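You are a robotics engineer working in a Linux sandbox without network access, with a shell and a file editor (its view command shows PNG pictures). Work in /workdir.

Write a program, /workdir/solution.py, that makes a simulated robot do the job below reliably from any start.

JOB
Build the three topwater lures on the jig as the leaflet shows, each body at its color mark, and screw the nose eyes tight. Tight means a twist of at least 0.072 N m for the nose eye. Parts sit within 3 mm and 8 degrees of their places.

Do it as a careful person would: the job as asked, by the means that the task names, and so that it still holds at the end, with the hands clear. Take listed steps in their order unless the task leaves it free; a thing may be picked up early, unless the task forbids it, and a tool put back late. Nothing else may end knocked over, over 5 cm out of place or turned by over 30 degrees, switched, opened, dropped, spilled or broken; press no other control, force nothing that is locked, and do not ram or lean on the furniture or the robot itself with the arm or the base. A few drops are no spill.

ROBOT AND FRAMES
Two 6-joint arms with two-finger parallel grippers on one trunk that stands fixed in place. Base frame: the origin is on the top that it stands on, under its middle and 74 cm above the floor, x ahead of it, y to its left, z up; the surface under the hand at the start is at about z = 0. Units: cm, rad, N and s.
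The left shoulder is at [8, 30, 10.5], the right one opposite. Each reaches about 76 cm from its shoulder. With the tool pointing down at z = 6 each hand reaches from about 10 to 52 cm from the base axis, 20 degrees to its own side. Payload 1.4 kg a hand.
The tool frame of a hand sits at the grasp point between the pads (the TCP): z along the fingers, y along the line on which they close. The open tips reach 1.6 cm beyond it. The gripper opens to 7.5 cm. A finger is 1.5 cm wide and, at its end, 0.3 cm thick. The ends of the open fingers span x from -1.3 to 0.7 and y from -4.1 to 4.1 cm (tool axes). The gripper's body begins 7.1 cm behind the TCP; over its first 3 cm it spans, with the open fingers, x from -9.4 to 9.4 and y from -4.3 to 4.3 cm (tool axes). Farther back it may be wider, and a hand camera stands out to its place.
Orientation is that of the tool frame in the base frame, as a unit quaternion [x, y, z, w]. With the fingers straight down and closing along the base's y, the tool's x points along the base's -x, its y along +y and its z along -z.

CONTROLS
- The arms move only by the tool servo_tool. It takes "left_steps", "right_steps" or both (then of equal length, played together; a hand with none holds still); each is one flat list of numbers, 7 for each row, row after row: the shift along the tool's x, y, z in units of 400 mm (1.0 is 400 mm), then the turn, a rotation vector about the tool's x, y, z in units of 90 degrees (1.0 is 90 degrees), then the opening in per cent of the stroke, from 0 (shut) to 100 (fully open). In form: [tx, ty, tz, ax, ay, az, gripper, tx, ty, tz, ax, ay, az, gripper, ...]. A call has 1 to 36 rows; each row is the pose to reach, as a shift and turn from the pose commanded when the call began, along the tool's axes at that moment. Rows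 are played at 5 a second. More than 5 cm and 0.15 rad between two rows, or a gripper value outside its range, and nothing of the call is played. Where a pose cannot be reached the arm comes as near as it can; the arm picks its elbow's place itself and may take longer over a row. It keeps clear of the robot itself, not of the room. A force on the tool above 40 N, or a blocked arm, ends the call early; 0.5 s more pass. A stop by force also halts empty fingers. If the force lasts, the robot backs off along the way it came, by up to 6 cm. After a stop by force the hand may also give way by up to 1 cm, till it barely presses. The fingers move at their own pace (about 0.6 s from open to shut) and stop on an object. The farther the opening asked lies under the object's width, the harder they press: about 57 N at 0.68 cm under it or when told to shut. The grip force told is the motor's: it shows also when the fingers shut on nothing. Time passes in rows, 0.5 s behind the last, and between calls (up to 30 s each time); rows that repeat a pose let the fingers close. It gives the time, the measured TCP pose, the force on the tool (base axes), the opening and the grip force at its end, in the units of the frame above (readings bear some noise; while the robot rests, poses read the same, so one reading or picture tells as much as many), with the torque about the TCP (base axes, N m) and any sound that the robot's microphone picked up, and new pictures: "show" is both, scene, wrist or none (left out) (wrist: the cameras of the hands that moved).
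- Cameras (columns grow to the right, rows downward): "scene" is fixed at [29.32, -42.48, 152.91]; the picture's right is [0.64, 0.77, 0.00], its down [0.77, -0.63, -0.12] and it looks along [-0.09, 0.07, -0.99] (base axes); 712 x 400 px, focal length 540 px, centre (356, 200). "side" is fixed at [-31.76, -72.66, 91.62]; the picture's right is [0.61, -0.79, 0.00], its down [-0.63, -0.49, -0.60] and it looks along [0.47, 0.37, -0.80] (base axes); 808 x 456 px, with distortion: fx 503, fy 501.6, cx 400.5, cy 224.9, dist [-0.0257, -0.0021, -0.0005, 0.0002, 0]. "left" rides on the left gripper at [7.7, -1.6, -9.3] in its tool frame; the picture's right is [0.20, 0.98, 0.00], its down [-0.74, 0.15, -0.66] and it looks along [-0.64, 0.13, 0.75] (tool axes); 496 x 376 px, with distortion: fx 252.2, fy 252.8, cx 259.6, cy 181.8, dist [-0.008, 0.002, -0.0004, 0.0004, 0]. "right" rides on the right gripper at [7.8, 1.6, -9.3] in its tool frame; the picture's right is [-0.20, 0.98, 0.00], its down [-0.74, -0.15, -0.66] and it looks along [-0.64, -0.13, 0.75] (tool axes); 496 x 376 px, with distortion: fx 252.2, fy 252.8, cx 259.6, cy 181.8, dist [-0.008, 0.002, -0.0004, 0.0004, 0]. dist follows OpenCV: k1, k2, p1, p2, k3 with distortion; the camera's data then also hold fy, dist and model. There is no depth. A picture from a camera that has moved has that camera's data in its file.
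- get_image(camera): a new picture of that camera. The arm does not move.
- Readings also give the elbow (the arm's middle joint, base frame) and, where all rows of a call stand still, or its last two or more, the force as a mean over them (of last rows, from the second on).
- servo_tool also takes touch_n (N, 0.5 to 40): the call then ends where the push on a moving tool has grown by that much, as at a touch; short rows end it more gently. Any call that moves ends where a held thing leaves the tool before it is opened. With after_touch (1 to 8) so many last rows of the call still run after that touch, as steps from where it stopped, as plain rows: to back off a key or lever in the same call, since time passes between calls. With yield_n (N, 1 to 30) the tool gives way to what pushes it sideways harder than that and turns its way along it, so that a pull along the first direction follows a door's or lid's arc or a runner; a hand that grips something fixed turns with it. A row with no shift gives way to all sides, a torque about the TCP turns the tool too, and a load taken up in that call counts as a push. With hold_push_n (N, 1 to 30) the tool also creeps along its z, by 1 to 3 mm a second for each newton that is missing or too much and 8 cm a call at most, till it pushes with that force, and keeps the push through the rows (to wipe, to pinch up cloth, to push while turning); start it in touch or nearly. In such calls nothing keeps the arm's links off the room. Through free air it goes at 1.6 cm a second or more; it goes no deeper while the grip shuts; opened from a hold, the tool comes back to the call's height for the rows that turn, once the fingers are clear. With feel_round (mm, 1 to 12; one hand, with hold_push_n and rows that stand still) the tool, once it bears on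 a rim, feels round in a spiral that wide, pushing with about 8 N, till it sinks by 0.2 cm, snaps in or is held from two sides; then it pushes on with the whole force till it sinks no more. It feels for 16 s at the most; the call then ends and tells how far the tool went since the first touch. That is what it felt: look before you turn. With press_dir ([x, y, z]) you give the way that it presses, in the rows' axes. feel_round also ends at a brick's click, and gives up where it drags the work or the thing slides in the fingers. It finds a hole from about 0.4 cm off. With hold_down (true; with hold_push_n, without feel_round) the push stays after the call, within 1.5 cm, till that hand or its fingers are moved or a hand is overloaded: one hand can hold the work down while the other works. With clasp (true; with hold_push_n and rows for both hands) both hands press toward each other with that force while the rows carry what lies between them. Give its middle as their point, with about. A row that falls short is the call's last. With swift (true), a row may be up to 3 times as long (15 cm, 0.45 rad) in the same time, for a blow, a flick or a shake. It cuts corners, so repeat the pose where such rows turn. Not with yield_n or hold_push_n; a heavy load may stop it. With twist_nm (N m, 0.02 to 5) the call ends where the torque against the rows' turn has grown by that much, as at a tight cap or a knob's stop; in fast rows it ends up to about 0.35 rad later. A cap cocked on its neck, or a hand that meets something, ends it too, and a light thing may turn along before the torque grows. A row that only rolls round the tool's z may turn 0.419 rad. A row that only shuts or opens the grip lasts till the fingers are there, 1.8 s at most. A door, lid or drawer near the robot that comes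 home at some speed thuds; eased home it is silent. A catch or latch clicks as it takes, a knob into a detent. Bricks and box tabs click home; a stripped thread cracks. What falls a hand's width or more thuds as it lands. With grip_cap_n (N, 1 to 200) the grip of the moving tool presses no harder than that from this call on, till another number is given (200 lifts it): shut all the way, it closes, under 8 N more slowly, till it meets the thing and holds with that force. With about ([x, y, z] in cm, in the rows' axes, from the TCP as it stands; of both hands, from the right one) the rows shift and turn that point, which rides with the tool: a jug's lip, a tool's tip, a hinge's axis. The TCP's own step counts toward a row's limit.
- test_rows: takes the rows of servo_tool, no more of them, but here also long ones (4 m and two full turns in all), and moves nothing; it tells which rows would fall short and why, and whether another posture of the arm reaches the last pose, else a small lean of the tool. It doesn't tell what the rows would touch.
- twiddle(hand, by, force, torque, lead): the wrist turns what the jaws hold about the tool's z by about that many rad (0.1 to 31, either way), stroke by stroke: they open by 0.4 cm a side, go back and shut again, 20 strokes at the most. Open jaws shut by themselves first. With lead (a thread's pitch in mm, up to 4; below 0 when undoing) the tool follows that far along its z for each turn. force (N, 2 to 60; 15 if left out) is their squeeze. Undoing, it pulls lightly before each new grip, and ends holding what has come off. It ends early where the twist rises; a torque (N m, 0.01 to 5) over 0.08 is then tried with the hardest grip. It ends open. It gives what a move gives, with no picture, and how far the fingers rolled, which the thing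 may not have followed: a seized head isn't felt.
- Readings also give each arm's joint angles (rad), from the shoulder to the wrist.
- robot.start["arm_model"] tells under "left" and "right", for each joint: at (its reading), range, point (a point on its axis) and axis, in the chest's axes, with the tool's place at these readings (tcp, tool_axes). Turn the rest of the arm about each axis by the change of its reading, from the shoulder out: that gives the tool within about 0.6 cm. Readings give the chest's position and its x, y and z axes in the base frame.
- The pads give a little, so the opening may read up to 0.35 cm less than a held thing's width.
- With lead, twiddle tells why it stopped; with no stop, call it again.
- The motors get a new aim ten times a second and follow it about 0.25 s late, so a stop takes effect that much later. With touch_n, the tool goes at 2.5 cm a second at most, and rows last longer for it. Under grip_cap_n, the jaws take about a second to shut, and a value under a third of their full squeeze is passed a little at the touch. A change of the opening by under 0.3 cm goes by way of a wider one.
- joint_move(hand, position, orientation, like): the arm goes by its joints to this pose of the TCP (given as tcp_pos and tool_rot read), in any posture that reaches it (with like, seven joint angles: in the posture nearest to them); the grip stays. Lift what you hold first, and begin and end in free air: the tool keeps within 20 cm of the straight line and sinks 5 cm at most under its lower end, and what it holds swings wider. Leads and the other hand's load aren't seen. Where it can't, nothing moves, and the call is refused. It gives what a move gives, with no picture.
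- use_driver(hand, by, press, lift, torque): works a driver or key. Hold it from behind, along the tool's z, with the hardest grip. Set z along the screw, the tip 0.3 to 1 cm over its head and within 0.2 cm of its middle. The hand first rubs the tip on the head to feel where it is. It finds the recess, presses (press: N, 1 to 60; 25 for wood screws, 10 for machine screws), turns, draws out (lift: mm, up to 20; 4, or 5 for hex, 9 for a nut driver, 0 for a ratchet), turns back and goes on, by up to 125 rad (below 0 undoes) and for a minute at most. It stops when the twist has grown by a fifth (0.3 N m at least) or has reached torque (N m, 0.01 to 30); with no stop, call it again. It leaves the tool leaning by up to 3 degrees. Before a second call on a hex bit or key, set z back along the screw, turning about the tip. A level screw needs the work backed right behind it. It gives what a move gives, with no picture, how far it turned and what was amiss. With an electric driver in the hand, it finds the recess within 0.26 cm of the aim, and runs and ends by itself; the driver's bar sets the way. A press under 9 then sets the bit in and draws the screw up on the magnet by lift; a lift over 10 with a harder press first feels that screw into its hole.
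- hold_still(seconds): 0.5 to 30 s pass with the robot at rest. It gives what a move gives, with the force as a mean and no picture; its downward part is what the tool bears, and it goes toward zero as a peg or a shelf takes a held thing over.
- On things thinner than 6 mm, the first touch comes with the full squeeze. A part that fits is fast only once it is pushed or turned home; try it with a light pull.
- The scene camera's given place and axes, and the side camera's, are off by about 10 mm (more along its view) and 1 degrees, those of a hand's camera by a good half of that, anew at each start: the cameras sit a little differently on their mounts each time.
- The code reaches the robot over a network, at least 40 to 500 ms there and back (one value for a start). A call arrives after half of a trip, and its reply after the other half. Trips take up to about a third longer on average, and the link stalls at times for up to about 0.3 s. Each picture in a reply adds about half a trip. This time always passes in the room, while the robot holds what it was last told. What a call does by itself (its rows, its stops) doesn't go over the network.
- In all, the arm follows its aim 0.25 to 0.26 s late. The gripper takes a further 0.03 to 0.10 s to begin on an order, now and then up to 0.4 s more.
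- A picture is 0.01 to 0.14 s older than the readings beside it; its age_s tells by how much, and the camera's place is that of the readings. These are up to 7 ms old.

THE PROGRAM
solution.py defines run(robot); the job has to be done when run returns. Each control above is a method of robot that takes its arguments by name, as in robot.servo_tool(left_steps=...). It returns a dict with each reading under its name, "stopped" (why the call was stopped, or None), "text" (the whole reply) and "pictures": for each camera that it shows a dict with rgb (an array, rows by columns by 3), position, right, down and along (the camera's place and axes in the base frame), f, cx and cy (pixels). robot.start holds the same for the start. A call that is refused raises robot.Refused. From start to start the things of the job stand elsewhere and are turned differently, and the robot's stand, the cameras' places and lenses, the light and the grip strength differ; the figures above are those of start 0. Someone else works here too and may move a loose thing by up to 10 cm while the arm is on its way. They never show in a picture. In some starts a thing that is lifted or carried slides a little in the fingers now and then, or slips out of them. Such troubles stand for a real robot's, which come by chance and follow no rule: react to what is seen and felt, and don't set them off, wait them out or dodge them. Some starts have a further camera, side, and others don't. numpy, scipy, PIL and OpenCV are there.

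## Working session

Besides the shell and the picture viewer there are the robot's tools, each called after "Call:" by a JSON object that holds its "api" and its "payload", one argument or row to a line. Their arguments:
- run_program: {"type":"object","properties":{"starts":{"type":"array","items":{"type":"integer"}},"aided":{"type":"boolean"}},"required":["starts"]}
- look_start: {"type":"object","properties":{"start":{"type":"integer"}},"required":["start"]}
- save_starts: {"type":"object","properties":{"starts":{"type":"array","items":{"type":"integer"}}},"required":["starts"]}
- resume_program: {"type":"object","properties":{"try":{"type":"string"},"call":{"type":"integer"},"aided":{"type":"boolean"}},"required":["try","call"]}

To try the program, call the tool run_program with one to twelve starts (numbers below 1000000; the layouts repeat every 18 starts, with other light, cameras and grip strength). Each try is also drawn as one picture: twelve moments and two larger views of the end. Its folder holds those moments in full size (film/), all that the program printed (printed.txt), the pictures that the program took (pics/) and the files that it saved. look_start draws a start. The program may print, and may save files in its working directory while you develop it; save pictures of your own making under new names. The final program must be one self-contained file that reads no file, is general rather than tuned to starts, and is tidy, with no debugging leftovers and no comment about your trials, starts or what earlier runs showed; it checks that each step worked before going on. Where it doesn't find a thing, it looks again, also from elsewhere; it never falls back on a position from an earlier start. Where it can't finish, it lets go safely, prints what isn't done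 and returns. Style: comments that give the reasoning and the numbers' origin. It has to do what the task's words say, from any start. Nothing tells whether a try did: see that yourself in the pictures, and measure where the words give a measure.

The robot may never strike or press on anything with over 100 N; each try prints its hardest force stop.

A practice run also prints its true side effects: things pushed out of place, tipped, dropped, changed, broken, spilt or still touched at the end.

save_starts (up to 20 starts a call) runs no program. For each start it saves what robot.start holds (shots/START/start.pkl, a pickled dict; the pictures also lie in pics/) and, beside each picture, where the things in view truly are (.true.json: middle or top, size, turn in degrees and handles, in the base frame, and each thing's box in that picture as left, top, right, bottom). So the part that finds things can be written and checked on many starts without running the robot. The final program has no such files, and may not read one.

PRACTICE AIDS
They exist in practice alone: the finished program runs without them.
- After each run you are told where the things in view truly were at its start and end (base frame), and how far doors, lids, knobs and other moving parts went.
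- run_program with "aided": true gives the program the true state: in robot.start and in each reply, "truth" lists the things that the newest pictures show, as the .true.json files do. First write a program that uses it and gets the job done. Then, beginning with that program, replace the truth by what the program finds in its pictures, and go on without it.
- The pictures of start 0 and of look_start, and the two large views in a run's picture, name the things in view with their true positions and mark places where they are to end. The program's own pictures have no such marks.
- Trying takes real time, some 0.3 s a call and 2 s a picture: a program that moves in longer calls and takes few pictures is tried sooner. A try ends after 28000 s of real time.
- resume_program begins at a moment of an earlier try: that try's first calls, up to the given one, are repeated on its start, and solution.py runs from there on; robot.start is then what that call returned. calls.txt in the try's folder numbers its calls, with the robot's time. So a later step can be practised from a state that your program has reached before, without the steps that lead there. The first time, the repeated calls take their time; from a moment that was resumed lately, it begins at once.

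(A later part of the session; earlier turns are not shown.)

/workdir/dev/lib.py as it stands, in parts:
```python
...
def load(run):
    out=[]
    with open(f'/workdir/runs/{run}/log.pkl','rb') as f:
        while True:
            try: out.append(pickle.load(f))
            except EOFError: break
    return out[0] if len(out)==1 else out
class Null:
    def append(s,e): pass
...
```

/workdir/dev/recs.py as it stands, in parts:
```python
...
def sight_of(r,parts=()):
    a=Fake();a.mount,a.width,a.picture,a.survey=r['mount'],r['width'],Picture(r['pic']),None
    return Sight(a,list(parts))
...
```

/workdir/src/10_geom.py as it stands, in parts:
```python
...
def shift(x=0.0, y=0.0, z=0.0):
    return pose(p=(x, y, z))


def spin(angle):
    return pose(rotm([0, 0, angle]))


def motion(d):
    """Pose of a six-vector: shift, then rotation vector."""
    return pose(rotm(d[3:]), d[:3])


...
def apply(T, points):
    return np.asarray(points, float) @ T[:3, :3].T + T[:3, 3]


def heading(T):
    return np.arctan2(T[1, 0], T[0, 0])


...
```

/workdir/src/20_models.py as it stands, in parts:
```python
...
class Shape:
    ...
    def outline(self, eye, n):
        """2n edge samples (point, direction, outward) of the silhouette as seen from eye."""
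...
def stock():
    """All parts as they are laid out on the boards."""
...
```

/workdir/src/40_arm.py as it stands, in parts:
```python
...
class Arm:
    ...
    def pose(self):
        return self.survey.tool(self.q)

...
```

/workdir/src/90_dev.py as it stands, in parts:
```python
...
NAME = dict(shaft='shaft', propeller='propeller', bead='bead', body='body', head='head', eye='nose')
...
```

```bash
cd /workdir; cat src/70_job.py
```

```text
# ---------------------------------------------------------------- the job

JIG_TOP = BLOCKS["jig"][2]
TIP = JIG_TOP + SHAFT_LENGTH

# The leaflet's steps 2 to 8: kind of part, its colour if it matters, and the mark that it goes to.
MARKS = ("green", "orange", "white")
STEPS = ([("shaft", None, m) for m in MARKS] + [("propeller", None, m) for m in MARKS] +
         [("bead", None, m) for m in MARKS] + [("body", m, m) for m in MARKS] + [("propeller", None, "orange")] +
         [("head", c, m) for c, m in zip(("yellow", "black", "red"), MARKS)] + [("eye", None, m) for m in MARKS])

AHEAD = deg(2)          # tightening turns a lure clockwise by about this much
EYE_SEAT = 0.4          # a nose eye slides this far over the tip before its thread begins
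THREAD = deg(1440)      # from there it takes four turns
TIGHT = 0.11            # N m over the wrist's friction: the 0.072 asked for, and room for the reading's noise


class Style:
    """How a kind of part is held.

    height: of the TCP over the part's foot. width: what the fingers read when they hold it. sides: the
    hand's yaws to the part, in degrees. lift: how far it is drawn straight up off its pin. travel: the
    heights over the goal that the hand must be able to take.
    """

    def __init__(self, part):
        self.height, self.width, self.opening = dict(
            shaft=(6.2, 0.2, 2.4), propeller=(1.05, 1.0, 2.6), bead=(1.05, 1.25, 2.8),
            body=(part.height - 1.3, 2.35, 4.2), head=(1.85, 2.4, 4.2), eye=(1.45, 1.15, 2.8))[part.kind]
        self.pitches, self.sides = (10, 15, 20, 25, 30, 35, 40, 45, 50), np.arange(0, 180, 10)
        self.lift, self.travel = 3.5, (1.5, -2.5)
        if part.kind == "shaft":
            self.lift, self.travel = 8.0, (0, 8.0)
        if part.kind == "propeller":    # by the hub, with the blades along the pads
            self.sides = (0,)
        if part.kind == "head":         # it has eight faces, and the pads would roll it off a corner
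            self.sides = (22.5, 67.5, 112.5, 157.5)
        if part.kind == "eye":          # nearly upright for screwing, with the ring along the pads
            self.pitches, self.sides, self.lift, self.travel = (0, 3, 6, 10), (0, 10, 20, 160, 170), 2.0, (0.4, -1)

    def holds(self, width):
        return abs(width - self.width) < min(0.35, 0.7 * self.width)


class Search:
    """Chooses where to poke next: a belief about the unseen offset of a hole, thinned by each miss.

    spread: how far the offset may be off. window: how near a poke must come to get in.
    """

    def __init__(self, spread, window):
        self.window = np.array(window)
        axes = [np.arange(-8, 9) * s / 2 for s in spread]
        self.grid = np.stack(np.meshgrid(*axes, indexing="ij"), -1)
        self.belief = (1 + ((self.grid / spread) ** 2).sum(-1) / 3) ** -3.0     # with long tails
        self.blur = 1.4 * self.window / spread

    def best(self):
        chance = gaussian_filter(self.belief, self.blur, mode="constant")
        return self.grid[np.unravel_index(chance.argmax(), chance.shape)]

    def missed(self, at):
        self.belief *= 1 - 0.9 * np.exp(-(((self.grid - at) / self.window) ** 4).sum(-1))


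class Job:
    def __init__(self, robot):
        self.robot = robot
        self.parts = stock()
        self.arm = Arm(robot)
        self.survey, self.chain = self.arm.survey, self.arm.chain
        self.sight, self.plan = Sight(self.arm, self.parts), Planner(self.arm, self.parts)
        self.stacks = {mark: [] for mark in SLOTS}      # what is on the jig, from below
        self.above = {}         # where the fixed camera shows each block
        self.bias = None        # by how much that is off, once the hand camera has told
        self.turn = 0.0         # of the held part about its axis, at which it is to be put on
        self.screwed = 0.0      # how far the present nose eye has been turned

    # ---- finding the blocks

    def guess(self, name, picture):
        """Places a block roughly by the fixed camera, whose told pose puts the table some cm off."""
        others = [place for other, place in self.above.items() if other != name]
        last = self.above.get(name) if self.used(name) else None

        def allowed(x, y, yaw):
            free = np.all([np.isfinite(x)] + [np.hypot(x - p[0], y - p[1]) > 12 for p in others], 0)
            if last is None:
                return free
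            # A board with few parts left looks alike from all sides; it is only ever pushed a little way.
            return free & (np.hypot(x - last[0], y - last[1]) < 15) & (abs(wrap(yaw - last[2])) < 0.8)

        self.above[name] = find_from_above(picture, name, self.parts, allowed)
        self.expect(name)

    def used(self, name):
        return any(part.board == name != part.host for part in self.parts)

    def expect(self, name):
        if self.bias is None:
            self.survey.reset(name, self.above[name], [1.7, 1.7, 0.04])
        else:
            self.survey.reset(name, self.above[name] + self.bias, [1.0, 1.0, 0.04])

    def view(self, name, aside=0.0):
        """Looks at a whole block with the hand camera, from 7 cm short of it. Tells whether it is there."""
        self.expect(name)
        r, bearing = self.chain.polar(self.survey.block(name)[:3, 3])
        self.plan.travel(self.plan.at(np.clip(r - 7, 16, 45), bearing, self.plan.cruise(), bearing + aside), look=True)
        if not self.sight.block(name):
            return False
        if self.bias is None:
            self.bias = (self.survey.x[Survey.BLOCK[name]] - self.above[name]) * [1, 1, 0]
        return True

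    def locate(self, name):
        """Finds a block anew: the arm swings out of the fixed camera's way, to one side and then to another."""
        bearing = self.chain.polar(self.survey.block(name)[:3, 3])[1]
        for park, aside in zip(sorted((-1.3, 0.0, 0.9), key=lambda b: -abs(b - bearing)), (0.0, 0.4, -0.4)):
            self.plan.travel(self.plan.at(20, park, self.plan.cruise(), park))
            self.guess(name, Picture(self.robot.get_image(camera="scene")["pictures"]["scene"]))
            if self.view(name, aside):
                return
        raise Stuck(f"the {NAMES[name]} is not found")

    def survey_table(self):
        arm, picture = self.arm, Picture(self.robot.start["pictures"]["scene"])
        for name in ("tall", "small", "jig"):       # the easiest to tell first
            self.guess(name, picture)
        r, bearing = self.chain.polar(arm.pose[:3, 3])
        calibrated = self.sight.calibrate()
        arm.jump(self.plan.at(r - 3, bearing, 17, bearing))
        for swing in (-0.4, 0.4, -0.8):             # other backgrounds for the fingers, if need be
            if not calibrated:
                self.plan.travel(self.plan.at(24, bearing + swing, 17, bearing + swing), look=True)
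                calibrated = self.sight.calibrate()
        if not calibrated:
            raise Stuck("the hand camera does not make out the fingers")
        for name in ("jig", "small", "tall"):
            if not self.view(name):
                self.locate(name)

    def see(self, name):
        """Fits a block in the newest picture; the boards are loose and may have slid a little."""
        if not (self.sight.block(name, 0.02) or self.sight.block(name, 0.5)):
            raise Moved(name)

    def inspect(self, part):
        """Looks at the place of a part from up to three sides. Tells whether it stands there."""
        r, bearing = self.chain.polar(self.plan.world(part)[:3, 3])
        for aside in (0.0, 0.5, -0.5):
            self.plan.travel(self.plan.at(max(r, 16), bearing, self.plan.cruise(), bearing + aside), look=True)
            self.see(part.host)
            if self.sight.standing(part):
                return True
        return False

    # ---- taking a part

    def take(self, part, mark, style):
        arm, board = self.arm, part.board
        grip, self.turn = self.plan.grasp(part, self.site(mark, JIG_TOP if part.kind == "shaft" else TIP), style)

        def tool(z):
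            return shift(z=z) @ self.plan.world(part) @ grip

        # The open fingers pass down beside a shaft; other parts are looked at from just above.
        hover = 1.0 if part.kind == "shaft" else min(part.height - style.height + 2.3, style.lift)
        high = self.plan.lifted(tool(hover), tool(hover + (8 if part.kind == "shaft" else 4))[2, 3])
        self.plan.travel(high, opening=style.opening, look=True)
        self.see(board)
        arm.go(tool(hover), settle=True, look=True)
        self.see(board)
        self.sight.standing(part)  # DEV
        arm.creep(tool(0.3), step=0.8)
        arm.creep(tool(0))
        arm.fine(tool(0), (0, 0, 0), 0.1)
        arm.grip(0, grip_cap_n=25, look=True)       # firm, yet a wrong move makes the part slide instead of bend
        if not style.holds(arm.width):
            raise Stuck(f"the fingers shut to {arm.width} cm, not on the {part.kind}")
        self.sight.block(board, 0.12)               # an off-centre grip drags the board along
        part.place, part.host = inv(arm.pose) @ self.plan.world(part), "hand"
        part.place[:3, 3] -= part.place[1, 3] * np.eye(3)[1]        # the pads centre it
        HELD(self, part, "gripped")  # DEV
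        arm.creep(shift(z=2.0) @ arm.pose, step=0.6)

    def check_held(self, part, style):
        if not style.holds(self.arm.width):
            raise Stuck(f"the {part.kind} has left the fingers")
        self.sight.held(part)

    # ---- putting it on

    def site(self, mark, z):
        return self.survey.block("jig") @ shift(*SLOTS[mark], z)

    def seat(self, mark):
        """Height at which the next part comes to rest on a mark's stack."""
        return JIG_TOP + sum(part.shape.height for part in self.stacks[mark])

    def tool(self, part, mark, z, offset=(0, 0), more=0.0):
        """Tool pose that has the held part upright with its foot at height z over a mark's slot."""
        return self.site(mark, z) @ shift(*offset) @ spin(self.turn + more) @ inv(part.place)

    def foot(self, part, mark):
        """Where the held part's foot is, from the slot of a mark."""
        return (inv(self.site(mark, 0)) @ self.arm.pose @ part.place)[:3, 3]

    def leave(self, part, mark, z, turn, style):
        part.host, part.place = "jig", shift(*SLOTS[mark], z) @ spin(turn)
        self.arm.grip(style.opening, look=True)

    def insert(self, part, mark, style):
        """Stands a shaft in its slot, which takes the tail eye only within about 0.6 mm and 6 degrees."""
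        arm = self.arm

        def tool(z, off=(0, 0, 0)):
            return self.tool(part, mark, JIG_TOP + z, off[:2], off[2])

        self.plan.travel(tool(5), look=True)
        self.see("jig")
        self.check_held(part, style)
        HELD(self, part, "carried")  # DEV
        arm.go(tool(TAIL + 0.7), settle=True, look=True)
        self.see("jig")
        # Sliding or twisting it on the jig would roll the thin rod in the fingers, so it is only poked straight down.
        search = Search([0.07, 0.07, deg(4)], [0.09, 0.055, deg(5.5)])
        for attempt in range(24):
            off = search.best()
            if attempt % 4 == 0:
                self.check_held(part, style)
            arm.creep(tool(TAIL + 0.25, off))
            arm.fine(tool(TAIL + 0.2, off), part.place[:3, 3], 0.06)
            arm.creep(tool(TAIL - 0.4, off), look=attempt % 4 == 3)
            foot = self.foot(part, mark)
            LOG("poke", off, foot)  # DEV
            if foot[2] < JIG_TOP + TAIL - 0.25:
                arm.creep(tool(-0.3, off), look=True)
                self.check_held(part, style)
                LOG("home", self.foot(part, mark))  # DEV
                HELD(self, part, "low")  # DEV
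                if self.foot(part, mark)[2] < JIG_TOP + 0.5:
                    return self.leave(part, mark, JIG_TOP, self.turn, style)
            search.missed(np.r_[foot[:2], off[2]])
        raise Stuck("the shaft does not enter its slot")

    def find_tip(self, part, mark, depth):
        """Lets the held part down over the shaft's tip till its foot is depth below it. Returns the offset used.

        The bores are countersunk and the shaft tilts toward them, so about 1.5 mm off still gets in.
        """
        arm, search = self.arm, Search([0.11, 0.11], [0.11, 0.11])
        for _ in range(10):
            off = search.best()
            arm.creep(self.tool(part, mark, TIP + 0.55, off))
            arm.creep(self.tool(part, mark, TIP + 0.3, off))
            arm.fine(self.tool(part, mark, TIP + 0.3, off), part.place[:3, 3], 0.07, 4)
            for z in TIP - np.arange(0.05, depth + 0.8, 0.3):
                arm.creep(self.tool(part, mark, z, off))
                foot = self.foot(part, mark)
                LOG("  down", round(z, 2), off, foot)  # DEV
                if foot[2] < TIP - depth:
                    return off
                if foot[2] > z + 0.5:       # it bears on the tip with some 5 N
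                    break
            search.missed(foot[:2])
        raise Stuck(f"the {part.kind} does not go onto the shaft")

    def thread(self, part, mark, style):
        """Puts a part on a shaft."""
        arm = self.arm
        self.plan.travel(self.tool(part, mark, TIP + style.travel[0]), settle=part.kind != "eye", look=True)
        self.see("jig")
        self.check_held(part, style)
        HELD(self, part, "carried")  # DEV
        if part.kind == "eye":
            return self.start_thread(part, mark, style)
        off = self.find_tip(part, mark, 0.6)

        def tool(z, more):
            return self.tool(part, mark, z, (0, 0), more)

        # Blades and painted eyes are turned as the leaflet's top view shows them, once the shaft guides the part.
        obstacles = self.plan.obstacles(skip=self.stacks[mark])
        more, low = 0.0, TIP - 2.0
        if part.kind in ("propeller", "head"):
            for option in sorted(wrap(AHEAD - self.turn, np.pi) + np.array([-np.pi, 0, np.pi]), key=abs):
                if all(self.plan.margin(tool(low - 1, option * f), style.opening, obstacles) > 0.3 for f in (0.5, 1)):
                    more = option
                    break
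        # It is led down till the fingertips near the stack or the tip the gripper's body, and slides the rest.
        lowest = max(self.seat(mark) + max(0.1, FINGERTIP + 0.25 - style.height), TIP - 6.0 - style.height)
        for z in np.linspace(low, lowest, 12):
            if self.plan.margin(tool(z, more), style.opening, obstacles) < 0.6:
                break
            low = z
        LOG("turn", np.degrees([self.turn, more]), low, self.seat(mark))  # DEV
        middle = max(low, TIP - 3.0)
        arm.creep(tool(middle, 0), step=0.7)
        if more:
            arm.trace([tool(middle, a) for a in np.linspace(0, more, int(abs(more) / 0.1) + 2)])
        arm.creep(tool(low, more), step=1.0)
        arm.fine(tool(low, more), part.place[:3, 3], 0.12, 2)       # a tilted shaft would flick it on springing back
        if self.foot(part, mark)[2] > low + 0.6:
            raise Stuck(f"the {part.kind} binds on the shaft")
        self.leave(part, mark, self.seat(mark), self.turn + more, style)

    # ---- screwing

    def tilt(self, mark, lean):
        """Motion that tilts a lure about its foot toward the robot; its slot allows some 5 degrees."""
        foot = self.site(mark, JIG_TOP)[:3, 3]
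        bearing = self.chain.polar(foot)[1]
        return pose(rotm(lean * np.array([np.sin(bearing), -np.cos(bearing), 0])), foot) @ shift(*-foot)

    def wrench(self, mark, style):
        """The hand's pose on a nose eye by its yaw, with the lean that it needs to reach there, and its middle yaw."""
        top = self.site(mark, TIP - EYE_SEAT + style.height)[:3, 3]
        middle = self.chain.polar(top)[1]
        for lean in deg(np.arange(0, 5.1, 0.5)):
            if min(self.plan.reachable(self.tilt(mark, lean) @ pointing_down(top, middle + a, 0))
                   for a in (-1.6, 0, 1.6)) > 0.017:
                break
        return lambda yaw: self.tilt(mark, lean) @ pointing_down(top, yaw, 0), lean, middle

    def start_thread(self, part, mark, style):
        """Sets a nose eye on the tip and turns it clockwise under some 3 N, so that the thread takes."""
        arm = self.arm
        off = self.find_tip(part, mark, EYE_SEAT - 0.12)
        _, lean, middle = self.wrench(mark, style)
        sweep = np.pi / 2 + wrap(heading(arm.pose) + np.pi - middle)
        arm.trace([self.tilt(mark, f * lean) @ self.tool(part, mark, TIP - EYE_SEAT - 0.3, off, -f * sweep)
                   for f in np.linspace(0, 1, int(sweep / 0.12) + 2)])
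        LOG("started", np.degrees([sweep, lean]), self.foot(part, mark), arm.twist)  # DEV
        self.screwed = sweep
        self.leave(part, mark, TIP - EYE_SEAT, self.turn - sweep, style)

    def tighten(self, part, mark, style):
        """Turns a nose eye in half turns, so that each new grip finds its ring along the pads, till it is tight."""
        arm = self.arm
        hand, _, middle = self.wrench(mark, style)

        def roll(a, b, still=0):
            arm.trace([hand(yaw) for yaw in np.linspace(a, b, int(abs(b - a) / 0.25) + 2)[1:]] + [hand(b)] * still, swift=True)

        if norm(arm.pose[:3, 3] - hand(middle)[:3, 3]) > 1.5:
            self.plan.travel(hand(middle), opening=3.6)
        yaw = middle + wrap(heading(arm.pose) + np.pi - middle)
        free, high = [], 0
        while high < 2:
            if self.screwed > THREAD + deg(400):
                raise Stuck("the nose eye turns without getting tight")
            arm.grip(3.6)
            start = middle + deg(105) - (middle + deg(105) - heading(self.plan.world(part))) % np.pi
            roll(yaw, start, 1)
            arm.grip(0, grip_cap_n=200)
            if not style.holds(arm.width):
                part.host = None
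                raise Stuck("the nose eye is not between the fingers")
            yaw, end = start, max(start - np.pi, middle - deg(105))
            while yaw > end + 0.01 and high < 2:
                # The twist is read at rest. Near the thread's end that is done every 6 degrees, since the
                # eye slips in the pads at about 0.2 N m and its ring would wedge in them 45 degrees later.
                step = min(yaw - end, deg(6) if high else max(deg(6), THREAD - deg(35) - self.screwed))
                roll(yaw, yaw - step, 2)
                yaw, self.screwed, part.place = yaw - step, self.screwed + step, part.place @ spin(-step)
                high = high + 1 if arm.twist > np.median(free + [0.07]) + TIGHT else 0
                LOG("stroke", round(np.degrees(self.screwed)), arm.width, arm.twist, (arm.aim - arm.q)[5].round(3), (inv(self.site(mark, 0)) @ arm.pose)[:3, 3])  # DEV
                if step > deg(45):
                    free.append(arm.twist)
        # The lure has been twisted to the end of its slot's play; 8 degrees unwind the wrist and set it straight.
        roll(yaw, yaw + deg(8))
        LOG("back", arm.twist)  # DEV
        arm.grip(3.6, look=True)
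        if self.screwed < THREAD - deg(200):
            raise Stuck("the nose eye jams before the end of its thread")

    # ---- the steps

    def recover(self, part, mark, style, trouble):
        """Finds out how things stand after a mishap, so that the step can be tried again."""
        LOG("RECOVER", repr(trouble))  # DEV
        if part.host == "hand" and not style.holds(self.arm.width):
            part.host = None
        if part.host != "hand":
            self.arm.grip(style.opening)
        if isinstance(trouble, Moved):
            self.locate(trouble.args[0])
        if part.host is None:       # it may have slid back onto its pin, or down the shaft
            for host, place in ((part.board, part.home), ("jig", shift(*SLOTS[mark], self.seat(mark)))):
                part.host, part.place = host, place
                if self.inspect(part):
                    return
            part.host = None

    def step(self, kind, colour, mark):
        free = [p for p in self.parts if p.kind == kind and p.host == p.board and colour in (None, p.tint)]
        part = min(free, key=lambda p: self.chain.polar(self.plan.world(p)[:3, 3])[0])
        style, trouble, self.screwed = Style(part), None, 0.0
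        for _ in range(5):
            try:
                if trouble:
                    self.recover(part, mark, style, trouble)
                if part.host is None:
                    break
                if part.host == part.board:
                    self.take(part, mark, style)
                if part.host == "hand":
                    (self.insert if kind == "shaft" else self.thread)(part, mark, style)
                if kind == "eye":
                    self.tighten(part, mark, style)
                else:
                    self.sight.block("jig")
                    self.sight.standing(part)
                self.stacks[mark].append(part)
                return
            except Stuck as mishap:
                trouble = mishap
        raise trouble

    def let_go(self):
        """Sets a part that is still held back on its pin, and takes the hand out of the way."""
        for part in self.parts:
            if part.host == "hand":
                def tool(z):
                    return shift(z=z) @ self.survey.block(part.board) @ part.home @ inv(part.place)

                self.plan.travel(tool(Style(part).lift), settle=True, look=True)
                self.sight.block(part.board, 0.1)
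                self.arm.creep(tool(0.1))
                part.host, part.place = part.board, part.home
        self.arm.grip(4.2)
        self.plan.travel(self.plan.at(26, 0.3, 22, 0.3))


def run(robot):
    job, todo = Job(robot), list(STEPS)
    try:
        job.survey_table()
        while todo:
            LOG("STEP", todo[0], DEV["t"])  # DEV
            job.step(*todo[0])
            del todo[0]
    except Stuck as trouble:
        LOG("GAVE UP", trouble)  # DEV
        print(f"Stopped: {trouble}. Not done: " + ", ".join(f"{kind} at {mark}" for kind, _, mark in todo))
    try:
        job.let_go()
    except Stuck as trouble:
        job.arm.opening = 4.2
        LOG("NO RETREAT", trouble)  # DEV
        print(f"The hand could not be taken clear: {trouble}")
```

```bash
cd /workdir; cat dev/recs.py dev/lib.py dev/yaws.py dev/view.py dev/calls.py dev/hv.py; ls -la /tmp/*.pkl; ls runs
```

```text
import sys; sys.path.insert(0,'/workdir/dev')
from lib import *
def records(run):
    last=None;out=[]
    for e in load(run):
        if e[0] not in('draw','held','stand','start') and 'right' in e[3].get('pictures',{}): last=e[3]
        if e[0]=='held': out.append(dict(zip('_ n tag kind tint height place mount width pose jig'.split(),e),pic=last['pictures']['right'],truth=last.get('truth'),run=run))
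    return out
class Fake: pass
def sight_of(r,parts=()):
    a=Fake();a.mount,a.width,a.picture,a.survey=r['mount'],r['width'],Picture(r['pic']),None
    return Sight(a,list(parts))
if __name__=='__main__':
    R=[r for d in sorted(glob.glob(f'runs/{sys.argv[1]}_*')) for r in records(d[5:])]
    pickle.dump(R,open(f'/tmp/recs{sys.argv[1]}.pkl','wb')); print(len(R))
import glob,pickle,sys
src=''.join(open(f).read() for f in sorted(glob.glob('/workdir/src/[1-8]*.py')))+open('/workdir/src/90_dev.py').read()
exec(compile(src,'src','exec'))
def LOG(*a): print(*a)
def start(s): return pickle.load(open(f'/workdir/shots/{s}/start.pkl','rb'))

def load(run):
    out=[]
    with open(f'/workdir/runs/{run}/log.pkl','rb') as f:
        while True:
            try: out.append(pickle.load(f))
            except EOFError: break
    return out[0] if len(out)==1 else out
class Null:
    def append(s,e): pass
DEV['log']=Null()
import sys; sys.path.insert(0,'dev')
from lib import *
import re
for run in sys.argv[1:]:
    steps={int(m[1]):m[2][:2]+m[3][0] for m in re.finditer(r"\[(\d+)\] STEP \('(\w+)', \S+, '(\w+)'",open(f'runs/{run}/log.txt').read())}
    H={};cur='';tag='';L=load(run);J=[t for t in L[0][2]['truth'] if t['name']=='lure jig'][0];JT=shift(*J['centre'][:2])@spin(np.radians(J['yaw']))
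    for e in L[1:]:
        if e[0] in('draw','held','stand'): continue
        cur=steps.get(e[1]-1,cur)
        if not e[3].get('pictures'): continue
        for t in e[3].get('truth') or []:
            p=apply(inv(JT),t['centre'])
            for m,xy in SLOTS.items():
                if norm(p[:2]-xy)<.5 and any(k in t['name'] for k in('shaft','prop','head')):
                    k=m[0]+'-'+t['name'].split()[-1][:4]+('2' if 'prop' in t['name'] and any(a[:2]=='bo' for n,a in steps.items() if n<e[1]) and p[2]>8 else '')
                    y=int(round(wrap(t['yaw']-J['yaw'],180)));h=H.setdefault(k,[])
                    if not h or abs(h[-1][0]-y)>1: h.append((y,cur,e[1],p[2]))
    print(run)
    for k in sorted(H): print('  ',k,' '.join(f'{y}@{c}{n}'+(f'(z{z:.0f})' if 'prop' in k else '') for y,c,n,z in H[k]))
"""python3 dev/view.py run out cols scale [crop x0,y0,x1,y1|-] calls...  (pictures of those calls, with overlays, turned upright)"""
import sys,pickle,cv2,numpy as np
sys.path.insert(0,'dev')
from zoom import save
run,cols,k,crop=sys.argv[1],int(sys.argv[2]),float(sys.argv[3]),sys.argv[4]
from lib import load
L=load(run);ims=[]
pics={e[1]:(e[3] if e[0]!='start' else e[2]).get('pictures',{}) for e in L if e[0] not in('draw','held','stand')}
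for a in sys.argv[5:] or [str(n) for n in pics if 'right' in pics[n]]:
    cam={'s':'scene','l':'left','d':'side'}.get(a[0],'right');n=int(a.strip('sldn'));im=pics[n][cam]['rgb']
    x0,y0,x1,y1=(0,0,im.shape[1],im.shape[0]) if crop=='-' else map(int,crop.split(','))
    z=cv2.resize(np.ascontiguousarray(im[y0:y1,x0:x1]),None,fx=k,fy=k,interpolation=cv2.INTER_CUBIC if k>1 else cv2.INTER_AREA)
    if cam=='right' and not a.endswith('n'):
        for e in L:
            if e[0]=='draw' and e[1]==n:
                for p in e[3]:
                    if np.abs(p).max()<2000: cv2.circle(z,tuple(((p-[x0,y0]+.5)*k*16-8).astype(int)),12,(0,255,255),-1,cv2.LINE_AA,4)
    if cam in('right','left'): z=np.ascontiguousarray(z[::-1,::-1])
    cv2.putText(z,a,(3,14),0,.5,(255,255,0));ims.append(z)
save('pics/a.png',ims,cols)
import sys
from lib import *
L=load(sys.argv[1]);a,b=int(sys.argv[2]),int(sys.argv[3])
for e in L:
    if e[0] in('servo_tool','joint_move') and a<=e[1]<=b:
        r=e[3];print(e[1],e[0][:5],len(e[2].get('right_steps',[]))//7,r['right_tcp_pos'],'F',r['right_force'],'M',r['right_moment'],'w',r['right_width'],np.array(r['right_joint angles'])[Chain.MOVING],r['stopped'] and r['stopped'][:60])
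"""hv.py kind tags(comma) k crop runs... : held pictures"""
import sys; sys.path.insert(0,'dev')
from lib import *
from zoom import save
kind,tags,k,crop=sys.argv[1],sys.argv[2].split(','),float(sys.argv[3]),list(map(int,sys.argv[4].split(',')));ims=[]
for run in sys.argv[5:]:
    run,_,idx=run.partition(':'); L=load(run); last=None; cnt=-1
    for e in L:
        if e[0] not in('draw','held','stand','start') and 'right' in e[3].get('pictures',{}): last=e[3]['pictures']['right']['rgb']
        if e[0]=='held' and e[3]==kind:
            cnt+=e[2]=='gripped'
            if e[2] in tags and str(cnt) in (idx or '0123'):
                z=np.ascontiguousarray(cv2.resize(np.ascontiguousarray(last[crop[1]:crop[3],crop[0]:crop[2]]),None,fx=k,fy=k,interpolation=cv2.INTER_CUBIC)[::-1,::-1])
                cv2.putText(z,f'{run[-2:]} {e[1]} {e[2]}',(3,14),0,.5,(255,255,0));ims.append(z)
save('pics/a.png',ims,int(1600/ims[0].shape[1]))
-rw-r--r-- 1 agent agent 398729618 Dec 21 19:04 /tmp/recs017.pkl
-rw-r--r-- 1 agent agent 274830076 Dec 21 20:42 /tmp/recs018.pkl
-rw-r--r-- 1 agent agent  47513800 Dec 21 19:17 /tmp/snap_017_start18.pkl
-rw-r--r-- 1 agent agent  50398712 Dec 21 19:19 /tmp/snap_017_start19.pkl
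-rw-r--r-- 1 agent agent  50398716 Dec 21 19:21 /tmp/snap_017_start20.pkl
-rw-r--r-- 1 agent agent  29050419 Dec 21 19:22 /tmp/snap_017_start21.pkl
-rw-r--r-- 1 agent agent  31358343 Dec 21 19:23 /tmp/snap_017_start22.pkl
-rw-r--r-- 1 agent agent  31358643 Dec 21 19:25 /tmp/snap_017_start23.pkl
-rw-r--r-- 1 agent agent  17510820 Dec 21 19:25 /tmp/snap_017_start24.pkl
-rw-r--r-- 1 agent agent  45782861 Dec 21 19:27 /tmp/snap_017_start25.pkl
-rw-r--r-- 1 agent agent  45782859 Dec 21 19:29 /tmp/snap_017_start26.pkl
-rw-r--r-- 1 agent agent  29050420 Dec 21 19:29 /tmp/snap_017_start32.pkl
-rw-r--r-- 1 agent agent   4240287 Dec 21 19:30 /tmp/snap_017_start34.pkl
-rw-r--r-- 1 agent agent  45782867 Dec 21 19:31 /tmp/snap_017_start35.pkl
002_start1
003_start0
004_start0
005_start1
006_start0
006_start13
006_start16
006_start3
008_start0
008_start3
009_start0
010_start0
011_start0
012_start0
013_start0
014_start0
015_start0
016_start0
016_start13
016_start3
017_start18
017_start19
017_start20
017_start21
017_start22
017_start23
017_start24
017_start25
017_start26
017_start32
017_start34
017_start35
018_start27
018_start28
018_start29
018_start30
018_start31
018_start33
018_start34
018_start39
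018_start40
018_start41
018_start42
018_start43
```

```bash
cd /workdir
cat > dev/h1.py <<'E'
from lib import *
P=[]
for tag in ('017','018'):
    R=pickle.load(open(f'/tmp/recs{tag}.pkl','rb')); g=None
    for r in R:
        if r['tag']=='gripped': g=r
        elif g and g['run']==r['run'] and r['kind']==g['kind']:
            def err(r,rel):
                mid=5.3 if r['kind']=='shaft' else r['height']/2
                Pp=apply(r['pose']@g['place'],[0,0,mid]); j=[t for t in r['truth'] if 'jig' in t['name']]
                if rel and j: j=j[0];Pp=apply(shift(*j['centre'][:2])@spin(np.radians(j['yaw']))@inv(r['jig']),Pp)
                c=[t for t in r['truth'] if NAME[r['kind']] in t['name']]
                t=min(c,key=lambda t:norm(np.array(t['centre'])-Pp))
                e=np.array(t['centre'])-Pp
                Rz=spin(heading(r['pose'])+np.pi)[:3,:3]
                return Rz.T@e,t['tilt']
            if r['tag']=='carried':
                e,tilt=err(r,True); r['err']=e; r['tilt']=tilt; P.append((g,r))
pickle.dump(P,open('/tmp/pairs.pkl','wb'))
for k in NAME:
    E=np.array([r['err'] for g,r in P if r['kind']==k]); ok=norm(E,axis=1)<1
    print(k,len(E),'median',np.median(E[ok],0),'mad',1.48*np.median(abs(E[ok]-np.median(E[ok],0)),0))
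for g,r in P:
    if norm(r['err'])>0.22: print(r['run'],r['n'],r['kind'],r['err'],r['tilt'],g['width'],r['width'])
E
dev/py dev/h1.py
```

```text
Traceback (most recent call last):
  File "/workdir/dev/h1.py", line 18, in <module>
    e,tilt=err(r,True); r['err']=e; r['tilt']=tilt; P.append((g,r))
           ~~~^^^^^^^^
  File "/workdir/dev/h1.py", line 13, in err
    t=min(c,key=lambda t:norm(np.array(t['centre'])-Pp))
ValueError: min() iterable argument is empty
```

```bash
cd /workdir; sed -i "s/                t=min(c,key/                if not c: return np.full(3,9.),0\n                t=min(c,key/" dev/h1.py; dev/py dev/h1.py
```

```text
shaft 69 median [ 0.023 -0.037 -0.002] mad [0.04  0.046 0.042]
propeller 84 median [ 0.032 -0.04   0.052] mad [0.047 0.051 0.05 ]
bead 71 median [ 0.035 -0.051  0.047] mad [0.041 0.038 0.056]
body 56 median [ 0.027 -0.071  0.029] mad [0.064 0.06  0.046]
head 51 median [-0.066 -0.031  0.041] mad [0.069 0.063 0.063]
eye 40 median [nan nan nan] mad [nan nan nan]
017_start18 273 head [-27.003  19.437 -13.799] 0 2.61 2.61
017_start18 334 eye [9. 9. 9.] 0 1.17 1.17
017_start19 288 head [-27.998  17.399 -13.964] 0 2.53 2.53
017_start19 360 eye [9. 9. 9.] 0 1.17 1.17
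017_start19 413 eye [9. 9. 9.] 0 1.16 1.16
017_start19 470 eye [9. 9. 9.] 0 1.17 1.17
017_start20 328 head [-21.984  21.388 -13.959] 0 2.39 2.38
017_start20 396 eye [9. 9. 9.] 0 1.16 1.16
017_start20 449 eye [9. 9. 9.] 0 1.2 1.2
017_start20 514 eye [9. 9. 9.] 0 1.17 1.17
017_start21 45 shaft [-0.015 -0.027 -0.605] 2 0.19 0.19
017_start23 31 shaft [ 0.079 -0.072 -0.451] 0 0.18 0.2
017_start25 285 head [-25.161  15.409 -13.928] 0 2.55 2.55
017_start25 353 eye [9. 9. 9.] 0 1.2 1.2
017_start26 244 body [-0.062 -0.09   0.27 ] 2 2.35 2.29
017_start26 289 head [-27.063  20.07  -13.803] 0 2.5 2.5
017_start26 358 eye [9. 9. 9.] 0 1.21 1.21
017_start35 298 head [-27.344  16.454 -13.838] 0 2.53 2.53
017_start35 363 eye [9. 9. 9.] 0 1.19 1.19
018_start27 424 head [-24.875  13.88  -13.946] 0 2.38 2.38
018_start27 491 eye [9. 9. 9.] 0 1.22 1.22
018_start28 330 head [-17.864  20.561 -13.874] 0 2.4 2.4
018_start28 389 eye [9. 9. 9.] 0 1.18 1.18
018_start28 449 eye [9. 9. 9.] 0 1.17 1.17
018_start28 512 eye [9. 9. 9.] 0 1.15 1.15
018_start29 114 propeller [ 0.07  -0.     0.248] 0 1.03 1.03
018_start29 340 head [-24.557  19.771 -13.925] 0 2.37 2.37
018_start29 394 eye [9. 9. 9.] 0 1.14 1.16
018_start29 458 eye [9. 9. 9.] 0 1.15 1.15
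018_start29 517 eye [9. 9. 9.] 0 1.16 1.16
018_start30 188 bead [-0.055 -0.064  0.22 ] 0 1.25 1.25
018_start30 280 head [-21.295  21.037 -13.86 ] 0 2.37 2.37
018_start30 338 eye [9. 9. 9.] 0 1.16 1.16
018_start30 398 eye [9. 9. 9.] 0 1.17 1.17
018_start30 459 eye [9. 9. 9.] 0 1.19 1.19
018_start31 365 propeller [-0.163 -0.152  0.054] 0 1.0 1.0
018_start31 385 head [-22.606  17.989 -13.701] 0 2.37 2.37
018_start31 448 eye [9. 9. 9.] 0 1.16 1.16
018_start31 512 eye [9. 9. 9.] 0 1.17 1.17
018_start31 576 eye [9. 9. 9.] 0 1.15 1.15
018_start33 294 head [-15.01   23.521 -13.771] 0 2.4 2.4
018_start33 353 eye [9. 9. 9.] 0 1.2 1.2
018_start33 415 eye [9. 9. 9.] 0 1.21 1.21
018_start33 477 eye [9. 9. 9.] 0 1.2 1.2
018_start34 32 shaft [-0.058 -0.04  -0.416] 2 0.23 0.19
018_start34 291 head [ 24.132 -20.582 -13.787] 0 2.38 2.38
018_start34 358 eye [9. 9. 9.] 0 1.15 1.15
018_start34 425 eye [9. 9. 9.] 0 1.16 1.16
018_start34 492 eye [9. 9. 9.] 0 1.19 1.19
018_start39 103 propeller [ 0.052 -0.028  0.213] 0 1.03 1.03
018_start39 256 head [-20.868  17.047 -13.778] 0 2.4 2.4
018_start39 276 head [-0.001 -0.102 -0.503] 3 2.43 2.26
018_start39 298 head [-0.033 -0.059 -0.33 ] 3 2.41 2.32
018_start39 315 eye [9. 9. 9.] 0 1.15 1.15
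018_start39 377 eye [9. 9. 9.] 0 1.18 1.17
018_start41 304 head [-16.729  25.045 -13.841] 0 2.39 2.39
018_start41 365 eye [9. 9. 9.] 0 1.15 1.15
018_start41 420 eye [9. 9. 9.] 0 1.13 1.13
018_start41 475 eye [9. 9. 9.] 0 1.17 1.17
018_start42 265 head [-20.215  19.421 -13.787] 0 2.4 2.4
018_start42 284 head [-0.225  0.016  0.138] 0 2.38 2.38
018_start42 319 eye [9. 9. 9.] 0 1.18 1.18
018_start42 376 eye [9. 9. 9.] 0 1.2 1.2
018_start42 438 eye [9. 9. 9.] 0 1.17 1.17
018_start43 416 head [-25.285  15.318 -13.943] 0 2.4 2.4
018_start43 471 eye [9. 9. 9.] 0 1.19 1.19
018_start43 531 eye [9. 9. 9.] 0 1.16 1.15
018_start43 592 eye [9. 9. 9.] 0 1.19 1.19
numpy/_core/fromnumeric.py:3860: RuntimeWarning: Mean of empty slice.
  return _methods._mean(a, axis=axis, dtype=dtype,
numpy/_core/_methods.py:136: RuntimeWarning: invalid value encountered in divide
  ret = um.true_divide(
```

```bash
cd /workdir; sed -i 's/^BEAD = .*/BEAD = Shape([0.43, 0.64, 0.7, 0.64, 0.43], np.linspace(0, 1.1, 5))/' src/20_models.py
cat > dev/h2.py <<'E'
from recs import *
P=pickle.load(open('/tmp/pairs.pkl','rb'))
shapes={(p.kind,p.height):p for p in stock()}
out=[]
for g,r in P:
    part=shapes[(g['kind'],g['height'])]; part.host='hand'; place=g['place']
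    def moved(d): return motion(np.r_[0,0,0,0,d[3],0])@place@shift(z=d[2])@pose(p=place[:3,:3].T@[d[0],d[1],0])
    row=[]
    for x in (g,r):
        part.place=place; s=sight_of(x,[part]); sh=part.kind=='shaft'
        still=s.outline(part,moved,[.03,.03,.01,.002]); slid=s.outline(part,moved,[.03,.03,.3,.04 if sh else .002])
        row.append((still,slid))
    out.append((r['run'],r['n'],r['kind'],r['err'],row))
pickle.dump([(a,b,c,d,[[tuple(f) for f in p] for p in e]) for a,b,c,d,e in out],open('/tmp/h2.pkl','wb'))
for k in NAME:
    O=[o for o in out if o[2]==k]
    print(k)
    a=np.array([o[4][0][1].d for o in O]);b=np.array([o[4][1][1].d for o in O])
    print(' grip d',np.median(a,0),a.std(0),' carried',np.median(b,0),b.std(0),'good frac',np.percentile([o[4][1][1].good/max(1,o[4][1][1].count) for o in O],[0,10,50]),'count',np.percentile([o[4][1][1].count for o in O],[0,50]))
    for o in O:
        (s0,f0),(s1,f1)=o[4]
        if abs(f1.d[2])>.22 or .22<norm(o[3])<1: print('  ',o[0],o[1],o[3].round(2),'| grip',s0.good,f0.good,f0.count,f0.d[2:].round(2),'| carried',s1.good,f1.good,f1.count,f1.d[2:].round(3))
E
time dev/py dev/h2.py
```

```text
shaft
 grip d [0.003 0.015 0.174 0.018] [0.002 0.022 0.054 0.007]  carried [-0.     0.002  0.059  0.004] [0.002 0.021 0.12  0.011] good frac [0.792 0.917 0.979] count [48. 48.]
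   017_start21 45 [-0.01 -0.03 -0.6 ] | grip 45 45 48 [0.18 0.02] | carried 22 45 48 [-0.6   -0.022]
   017_start23 31 [ 0.08 -0.07 -0.45] | grip 42 44 48 [0.19 0.02] | carried 33 43 48 [-0.236  0.019]
   018_start34 32 [-0.06 -0.04 -0.42] | grip 35 41 48 [0.15 0.03] | carried 16 45 48 [-0.289  0.046]
propeller
 grip d [ 0.007  0.013  0.055 -0.001] [0.01  0.024 0.044 0.   ]  carried [-0.002  0.012  0.071 -0.   ] [0.01  0.024 0.046 0.   ] good frac [0.531 0.645 0.732] count [24. 32.]
   018_start29 114 [ 0.07 -0.    0.25] | grip 20 20 31 [ 0.21 -0.  ] | carried 12 21 31 [ 0.253 -0.   ]
   018_start31 365 [-0.16 -0.15  0.05] | grip 25 28 32 [ 0.04 -0.  ] | carried 24 25 32 [ 0.076 -0.   ]
   018_start39 103 [ 0.05 -0.03  0.21] | grip 25 30 30 [ 0.15 -0.  ] | carried 16 23 30 [ 0.178 -0.   ]
bead
 grip d [ 0.003 -0.015 -0.014 -0.   ] [0.006 0.02  0.044 0.   ]  carried [-0.01  -0.008 -0.003 -0.   ] [0.007 0.02  0.044 0.   ] good frac [0.708 0.875 0.962] count [20. 25.]
   018_start30 188 [-0.06 -0.06  0.22] | grip 21 25 25 [0.14 0.  ] | carried 23 25 25 [ 0.129 -0.   ]
body
 grip d [ 0.016 -0.015  0.03   0.   ] [0.013 0.025 0.043 0.   ]  carried [ 0.012 -0.01   0.02   0.   ] [0.014 0.024 0.084 0.   ] good frac [0.5   0.6   0.734] count [26. 30.]
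   017_start26 244 [-0.06 -0.09  0.27] | grip 17 19 28 [0.05 0.  ] | carried 17 22 27 [0.329 0.001]
   018_start39 215 [-0.18  0.08  0.07] | grip 19 20 30 [0.03 0.  ] | carried 13 18 31 [-0.32  -0.001]
   018_start40 226 [-0.09  0.01  0.03] | grip 20 20 29 [0.01 0.  ] | carried 18 20 30 [-0.236 -0.   ]
head
 grip d [ 0.033 -0.001  0.04   0.   ] [0.012 0.016 0.025 0.   ]  carried [0.027 0.002 0.04  0.   ] [0.011 0.015 0.072 0.   ] good frac [0.571 0.667 0.73 ] count [30. 36.]
   018_start39 276 [-0.  -0.1 -0.5] | grip 30 30 36 [ 0.02 -0.  ] | carried 10 31 36 [-0.383  0.   ]
   018_start39 298 [-0.03 -0.06 -0.33] | grip 30 32 36 [0.04 0.  ] | carried 27 31 37 [-0.199  0.   ]
   018_start42 284 [-0.22  0.02  0.14] | grip 25 27 35 [0.07 0.  ] | carried 26 28 34 [0.065 0.   ]
eye
 grip d [-0.005 -0.005 -0.038 -0.   ] [0.007 0.015 0.208 0.   ]  carried [-0.01   0.003 -0.022 -0.   ] [0.006 0.017 0.036 0.   ] good frac [0.611 0.681 0.83 ] count [17. 20.]
real	2m8.136s
user	1m50.203s
sys	0m4.629s
```

```bash
cd /workdir; sed -n '/^\[3[0-9]\]/,/^\[75\]/p' runs/018_start34/log.txt | grep -v "block\|standing" | cut -c1-170 | head -40; echo; for r in runs/018_*; do echo $r $(grep -c poke $r/log.txt) $(grep poke $r/log.txt | sed 's/.*\] \[ *//; s/\]//' | awk '{printf "%.2f ", $3}'); done
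```

```text
[30] held gripped shaft w 0.23 (array([ 0.4 ,  0.03, -0.  ]), 'yaw', 1, 'tilt', 0)
[32] heldfit shaft 15 45 48 [0.175 0.036 0.215 0.041]
[32] SLID
[32] held carried shaft w 0.19 (array([ 0.05, -0.04, -0.16]), 'yaw', 0, 'tilt', 2)
[33] heldfit shaft 45 45 48 [ 0.006  0.035 -0.013  0.   ]
[38] poke [0. 0. 0.] [0.227 0.137 3.203]
[39] heldfit shaft 11 41 48 [ 0.115  0.033 -0.189  0.073]
[39] SLID
[39] home [0.142 0.159 2.451]
[39] held low shaft w 0.19 (array([ 0.2 ,  0.07, -0.24]), 'yaw', 1, 'tilt', 3)
[40] STEP ('shaft', None, 'white') 119.6
[40] grasp shaft brass 0.79 [40. -7. -6.]
[47] held gripped shaft w 0.17 (array([ 0.36,  0.17, -0.  ]), 'yaw', 0, 'tilt', 0)
[49] heldfit shaft 37 38 48 [ 0.036  0.022 -0.122 -0.003]
[49] held carried shaft w 0.17 (array([-0.01, -0.01,  0.02]), 'yaw', 1, 'tilt', 1)
[50] heldfit shaft 47 46 48 [ 0.045  0.036 -0.241  0.003]
[55] poke [0. 0. 0.] [-0.056 -0.048  3.269]
[56] heldfit shaft 35 41 48 [ 0.058  0.05  -0.202  0.024]
[56] home [-0.162 -0.175  2.134]
[56] held low shaft w 0.17 (array([-0.11, -0.08,  0.07]), 'yaw', 1, 'tilt', 1)
[57] STEP ('propeller', None, 'green') 172.0
[57] grasp propeller None 1.01 [ 10. 134.   4.]
[65] held gripped propeller w 1.02 (array([ 0.06, -0.16, -0.  ]), 'yaw', -1, 'tilt', 0)
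[67] heldfit propeller 19 21 30 [-0.044  0.004  0.083 -0.049]
[67] held carried propeller w 1.01 (array([-0.01, -0.04,  0.01]), 'yaw', -1, 'tilt', 0)
[70]   down 14.15 [0. 0.] [ 0.017 -0.014 14.225]
[71]   down 13.85 [0. 0.] [-0.026 -0.085 13.684]
[72]   down 13.55 [0. 0.] [ 0.021  0.025 13.465]
[72] turn [230. -48.] 7.1499999999999995 3.62
[78] STEP ('propeller', None, 'orange') 219.7
[78] grasp propeller None 0.86 [ 30. 134.  -6.]
[87] held gripped propeller w 1.02 (array([ 0.02, -0.1 , -0.  ]), 'yaw', 0, 'tilt', 0)
[90] heldfit propeller 11 14 24 [ 0.117  0.018 -0.041 -0.004]
[90] held carried propeller w 1.02 (array([ 0.13, -0.11,  0.01]), 'yaw', -2, 'tilt', 3)
[97]   down 14.15 [0. 0.] [ 0.018  0.033 14.099]
[98]   down 13.85 [0. 0.] [ 0.144  0.07  13.7  ]
[99]   down 13.55 [0. 0.] [ 0.027  0.056 13.559]
[99] turn [220. -38.] 10.822727272727272 3.62
[103] STEP ('propeller', None, 'white') 270.6
[103] grasp propeller None 0.99 [ 10. 135. -15.]

runs/018_start27 3 3.25 3.31 3.25
runs/018_start28 4 3.58 3.15 3.09 3.20
runs/018_start29 5 3.53 3.25 3.08 3.51 3.23
runs/018_start30 5 3.13 3.44 3.47 3.26 3.19
runs/018_start31 6 3.55 3.19 3.52 3.25 3.53 3.20
runs/018_start33 4 3.59 3.06 3.13 3.16
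runs/018_start34 3 3.27 3.20 3.27
runs/018_start39 4 3.22 3.25 3.46 3.24
runs/018_start40 4 3.18 3.39 3.21 3.34
runs/018_start41 4 3.12 3.56 3.24 3.19
runs/018_start42 3 3.19 3.15 3.19
runs/018_start43 3 3.20 3.24 3.28
```

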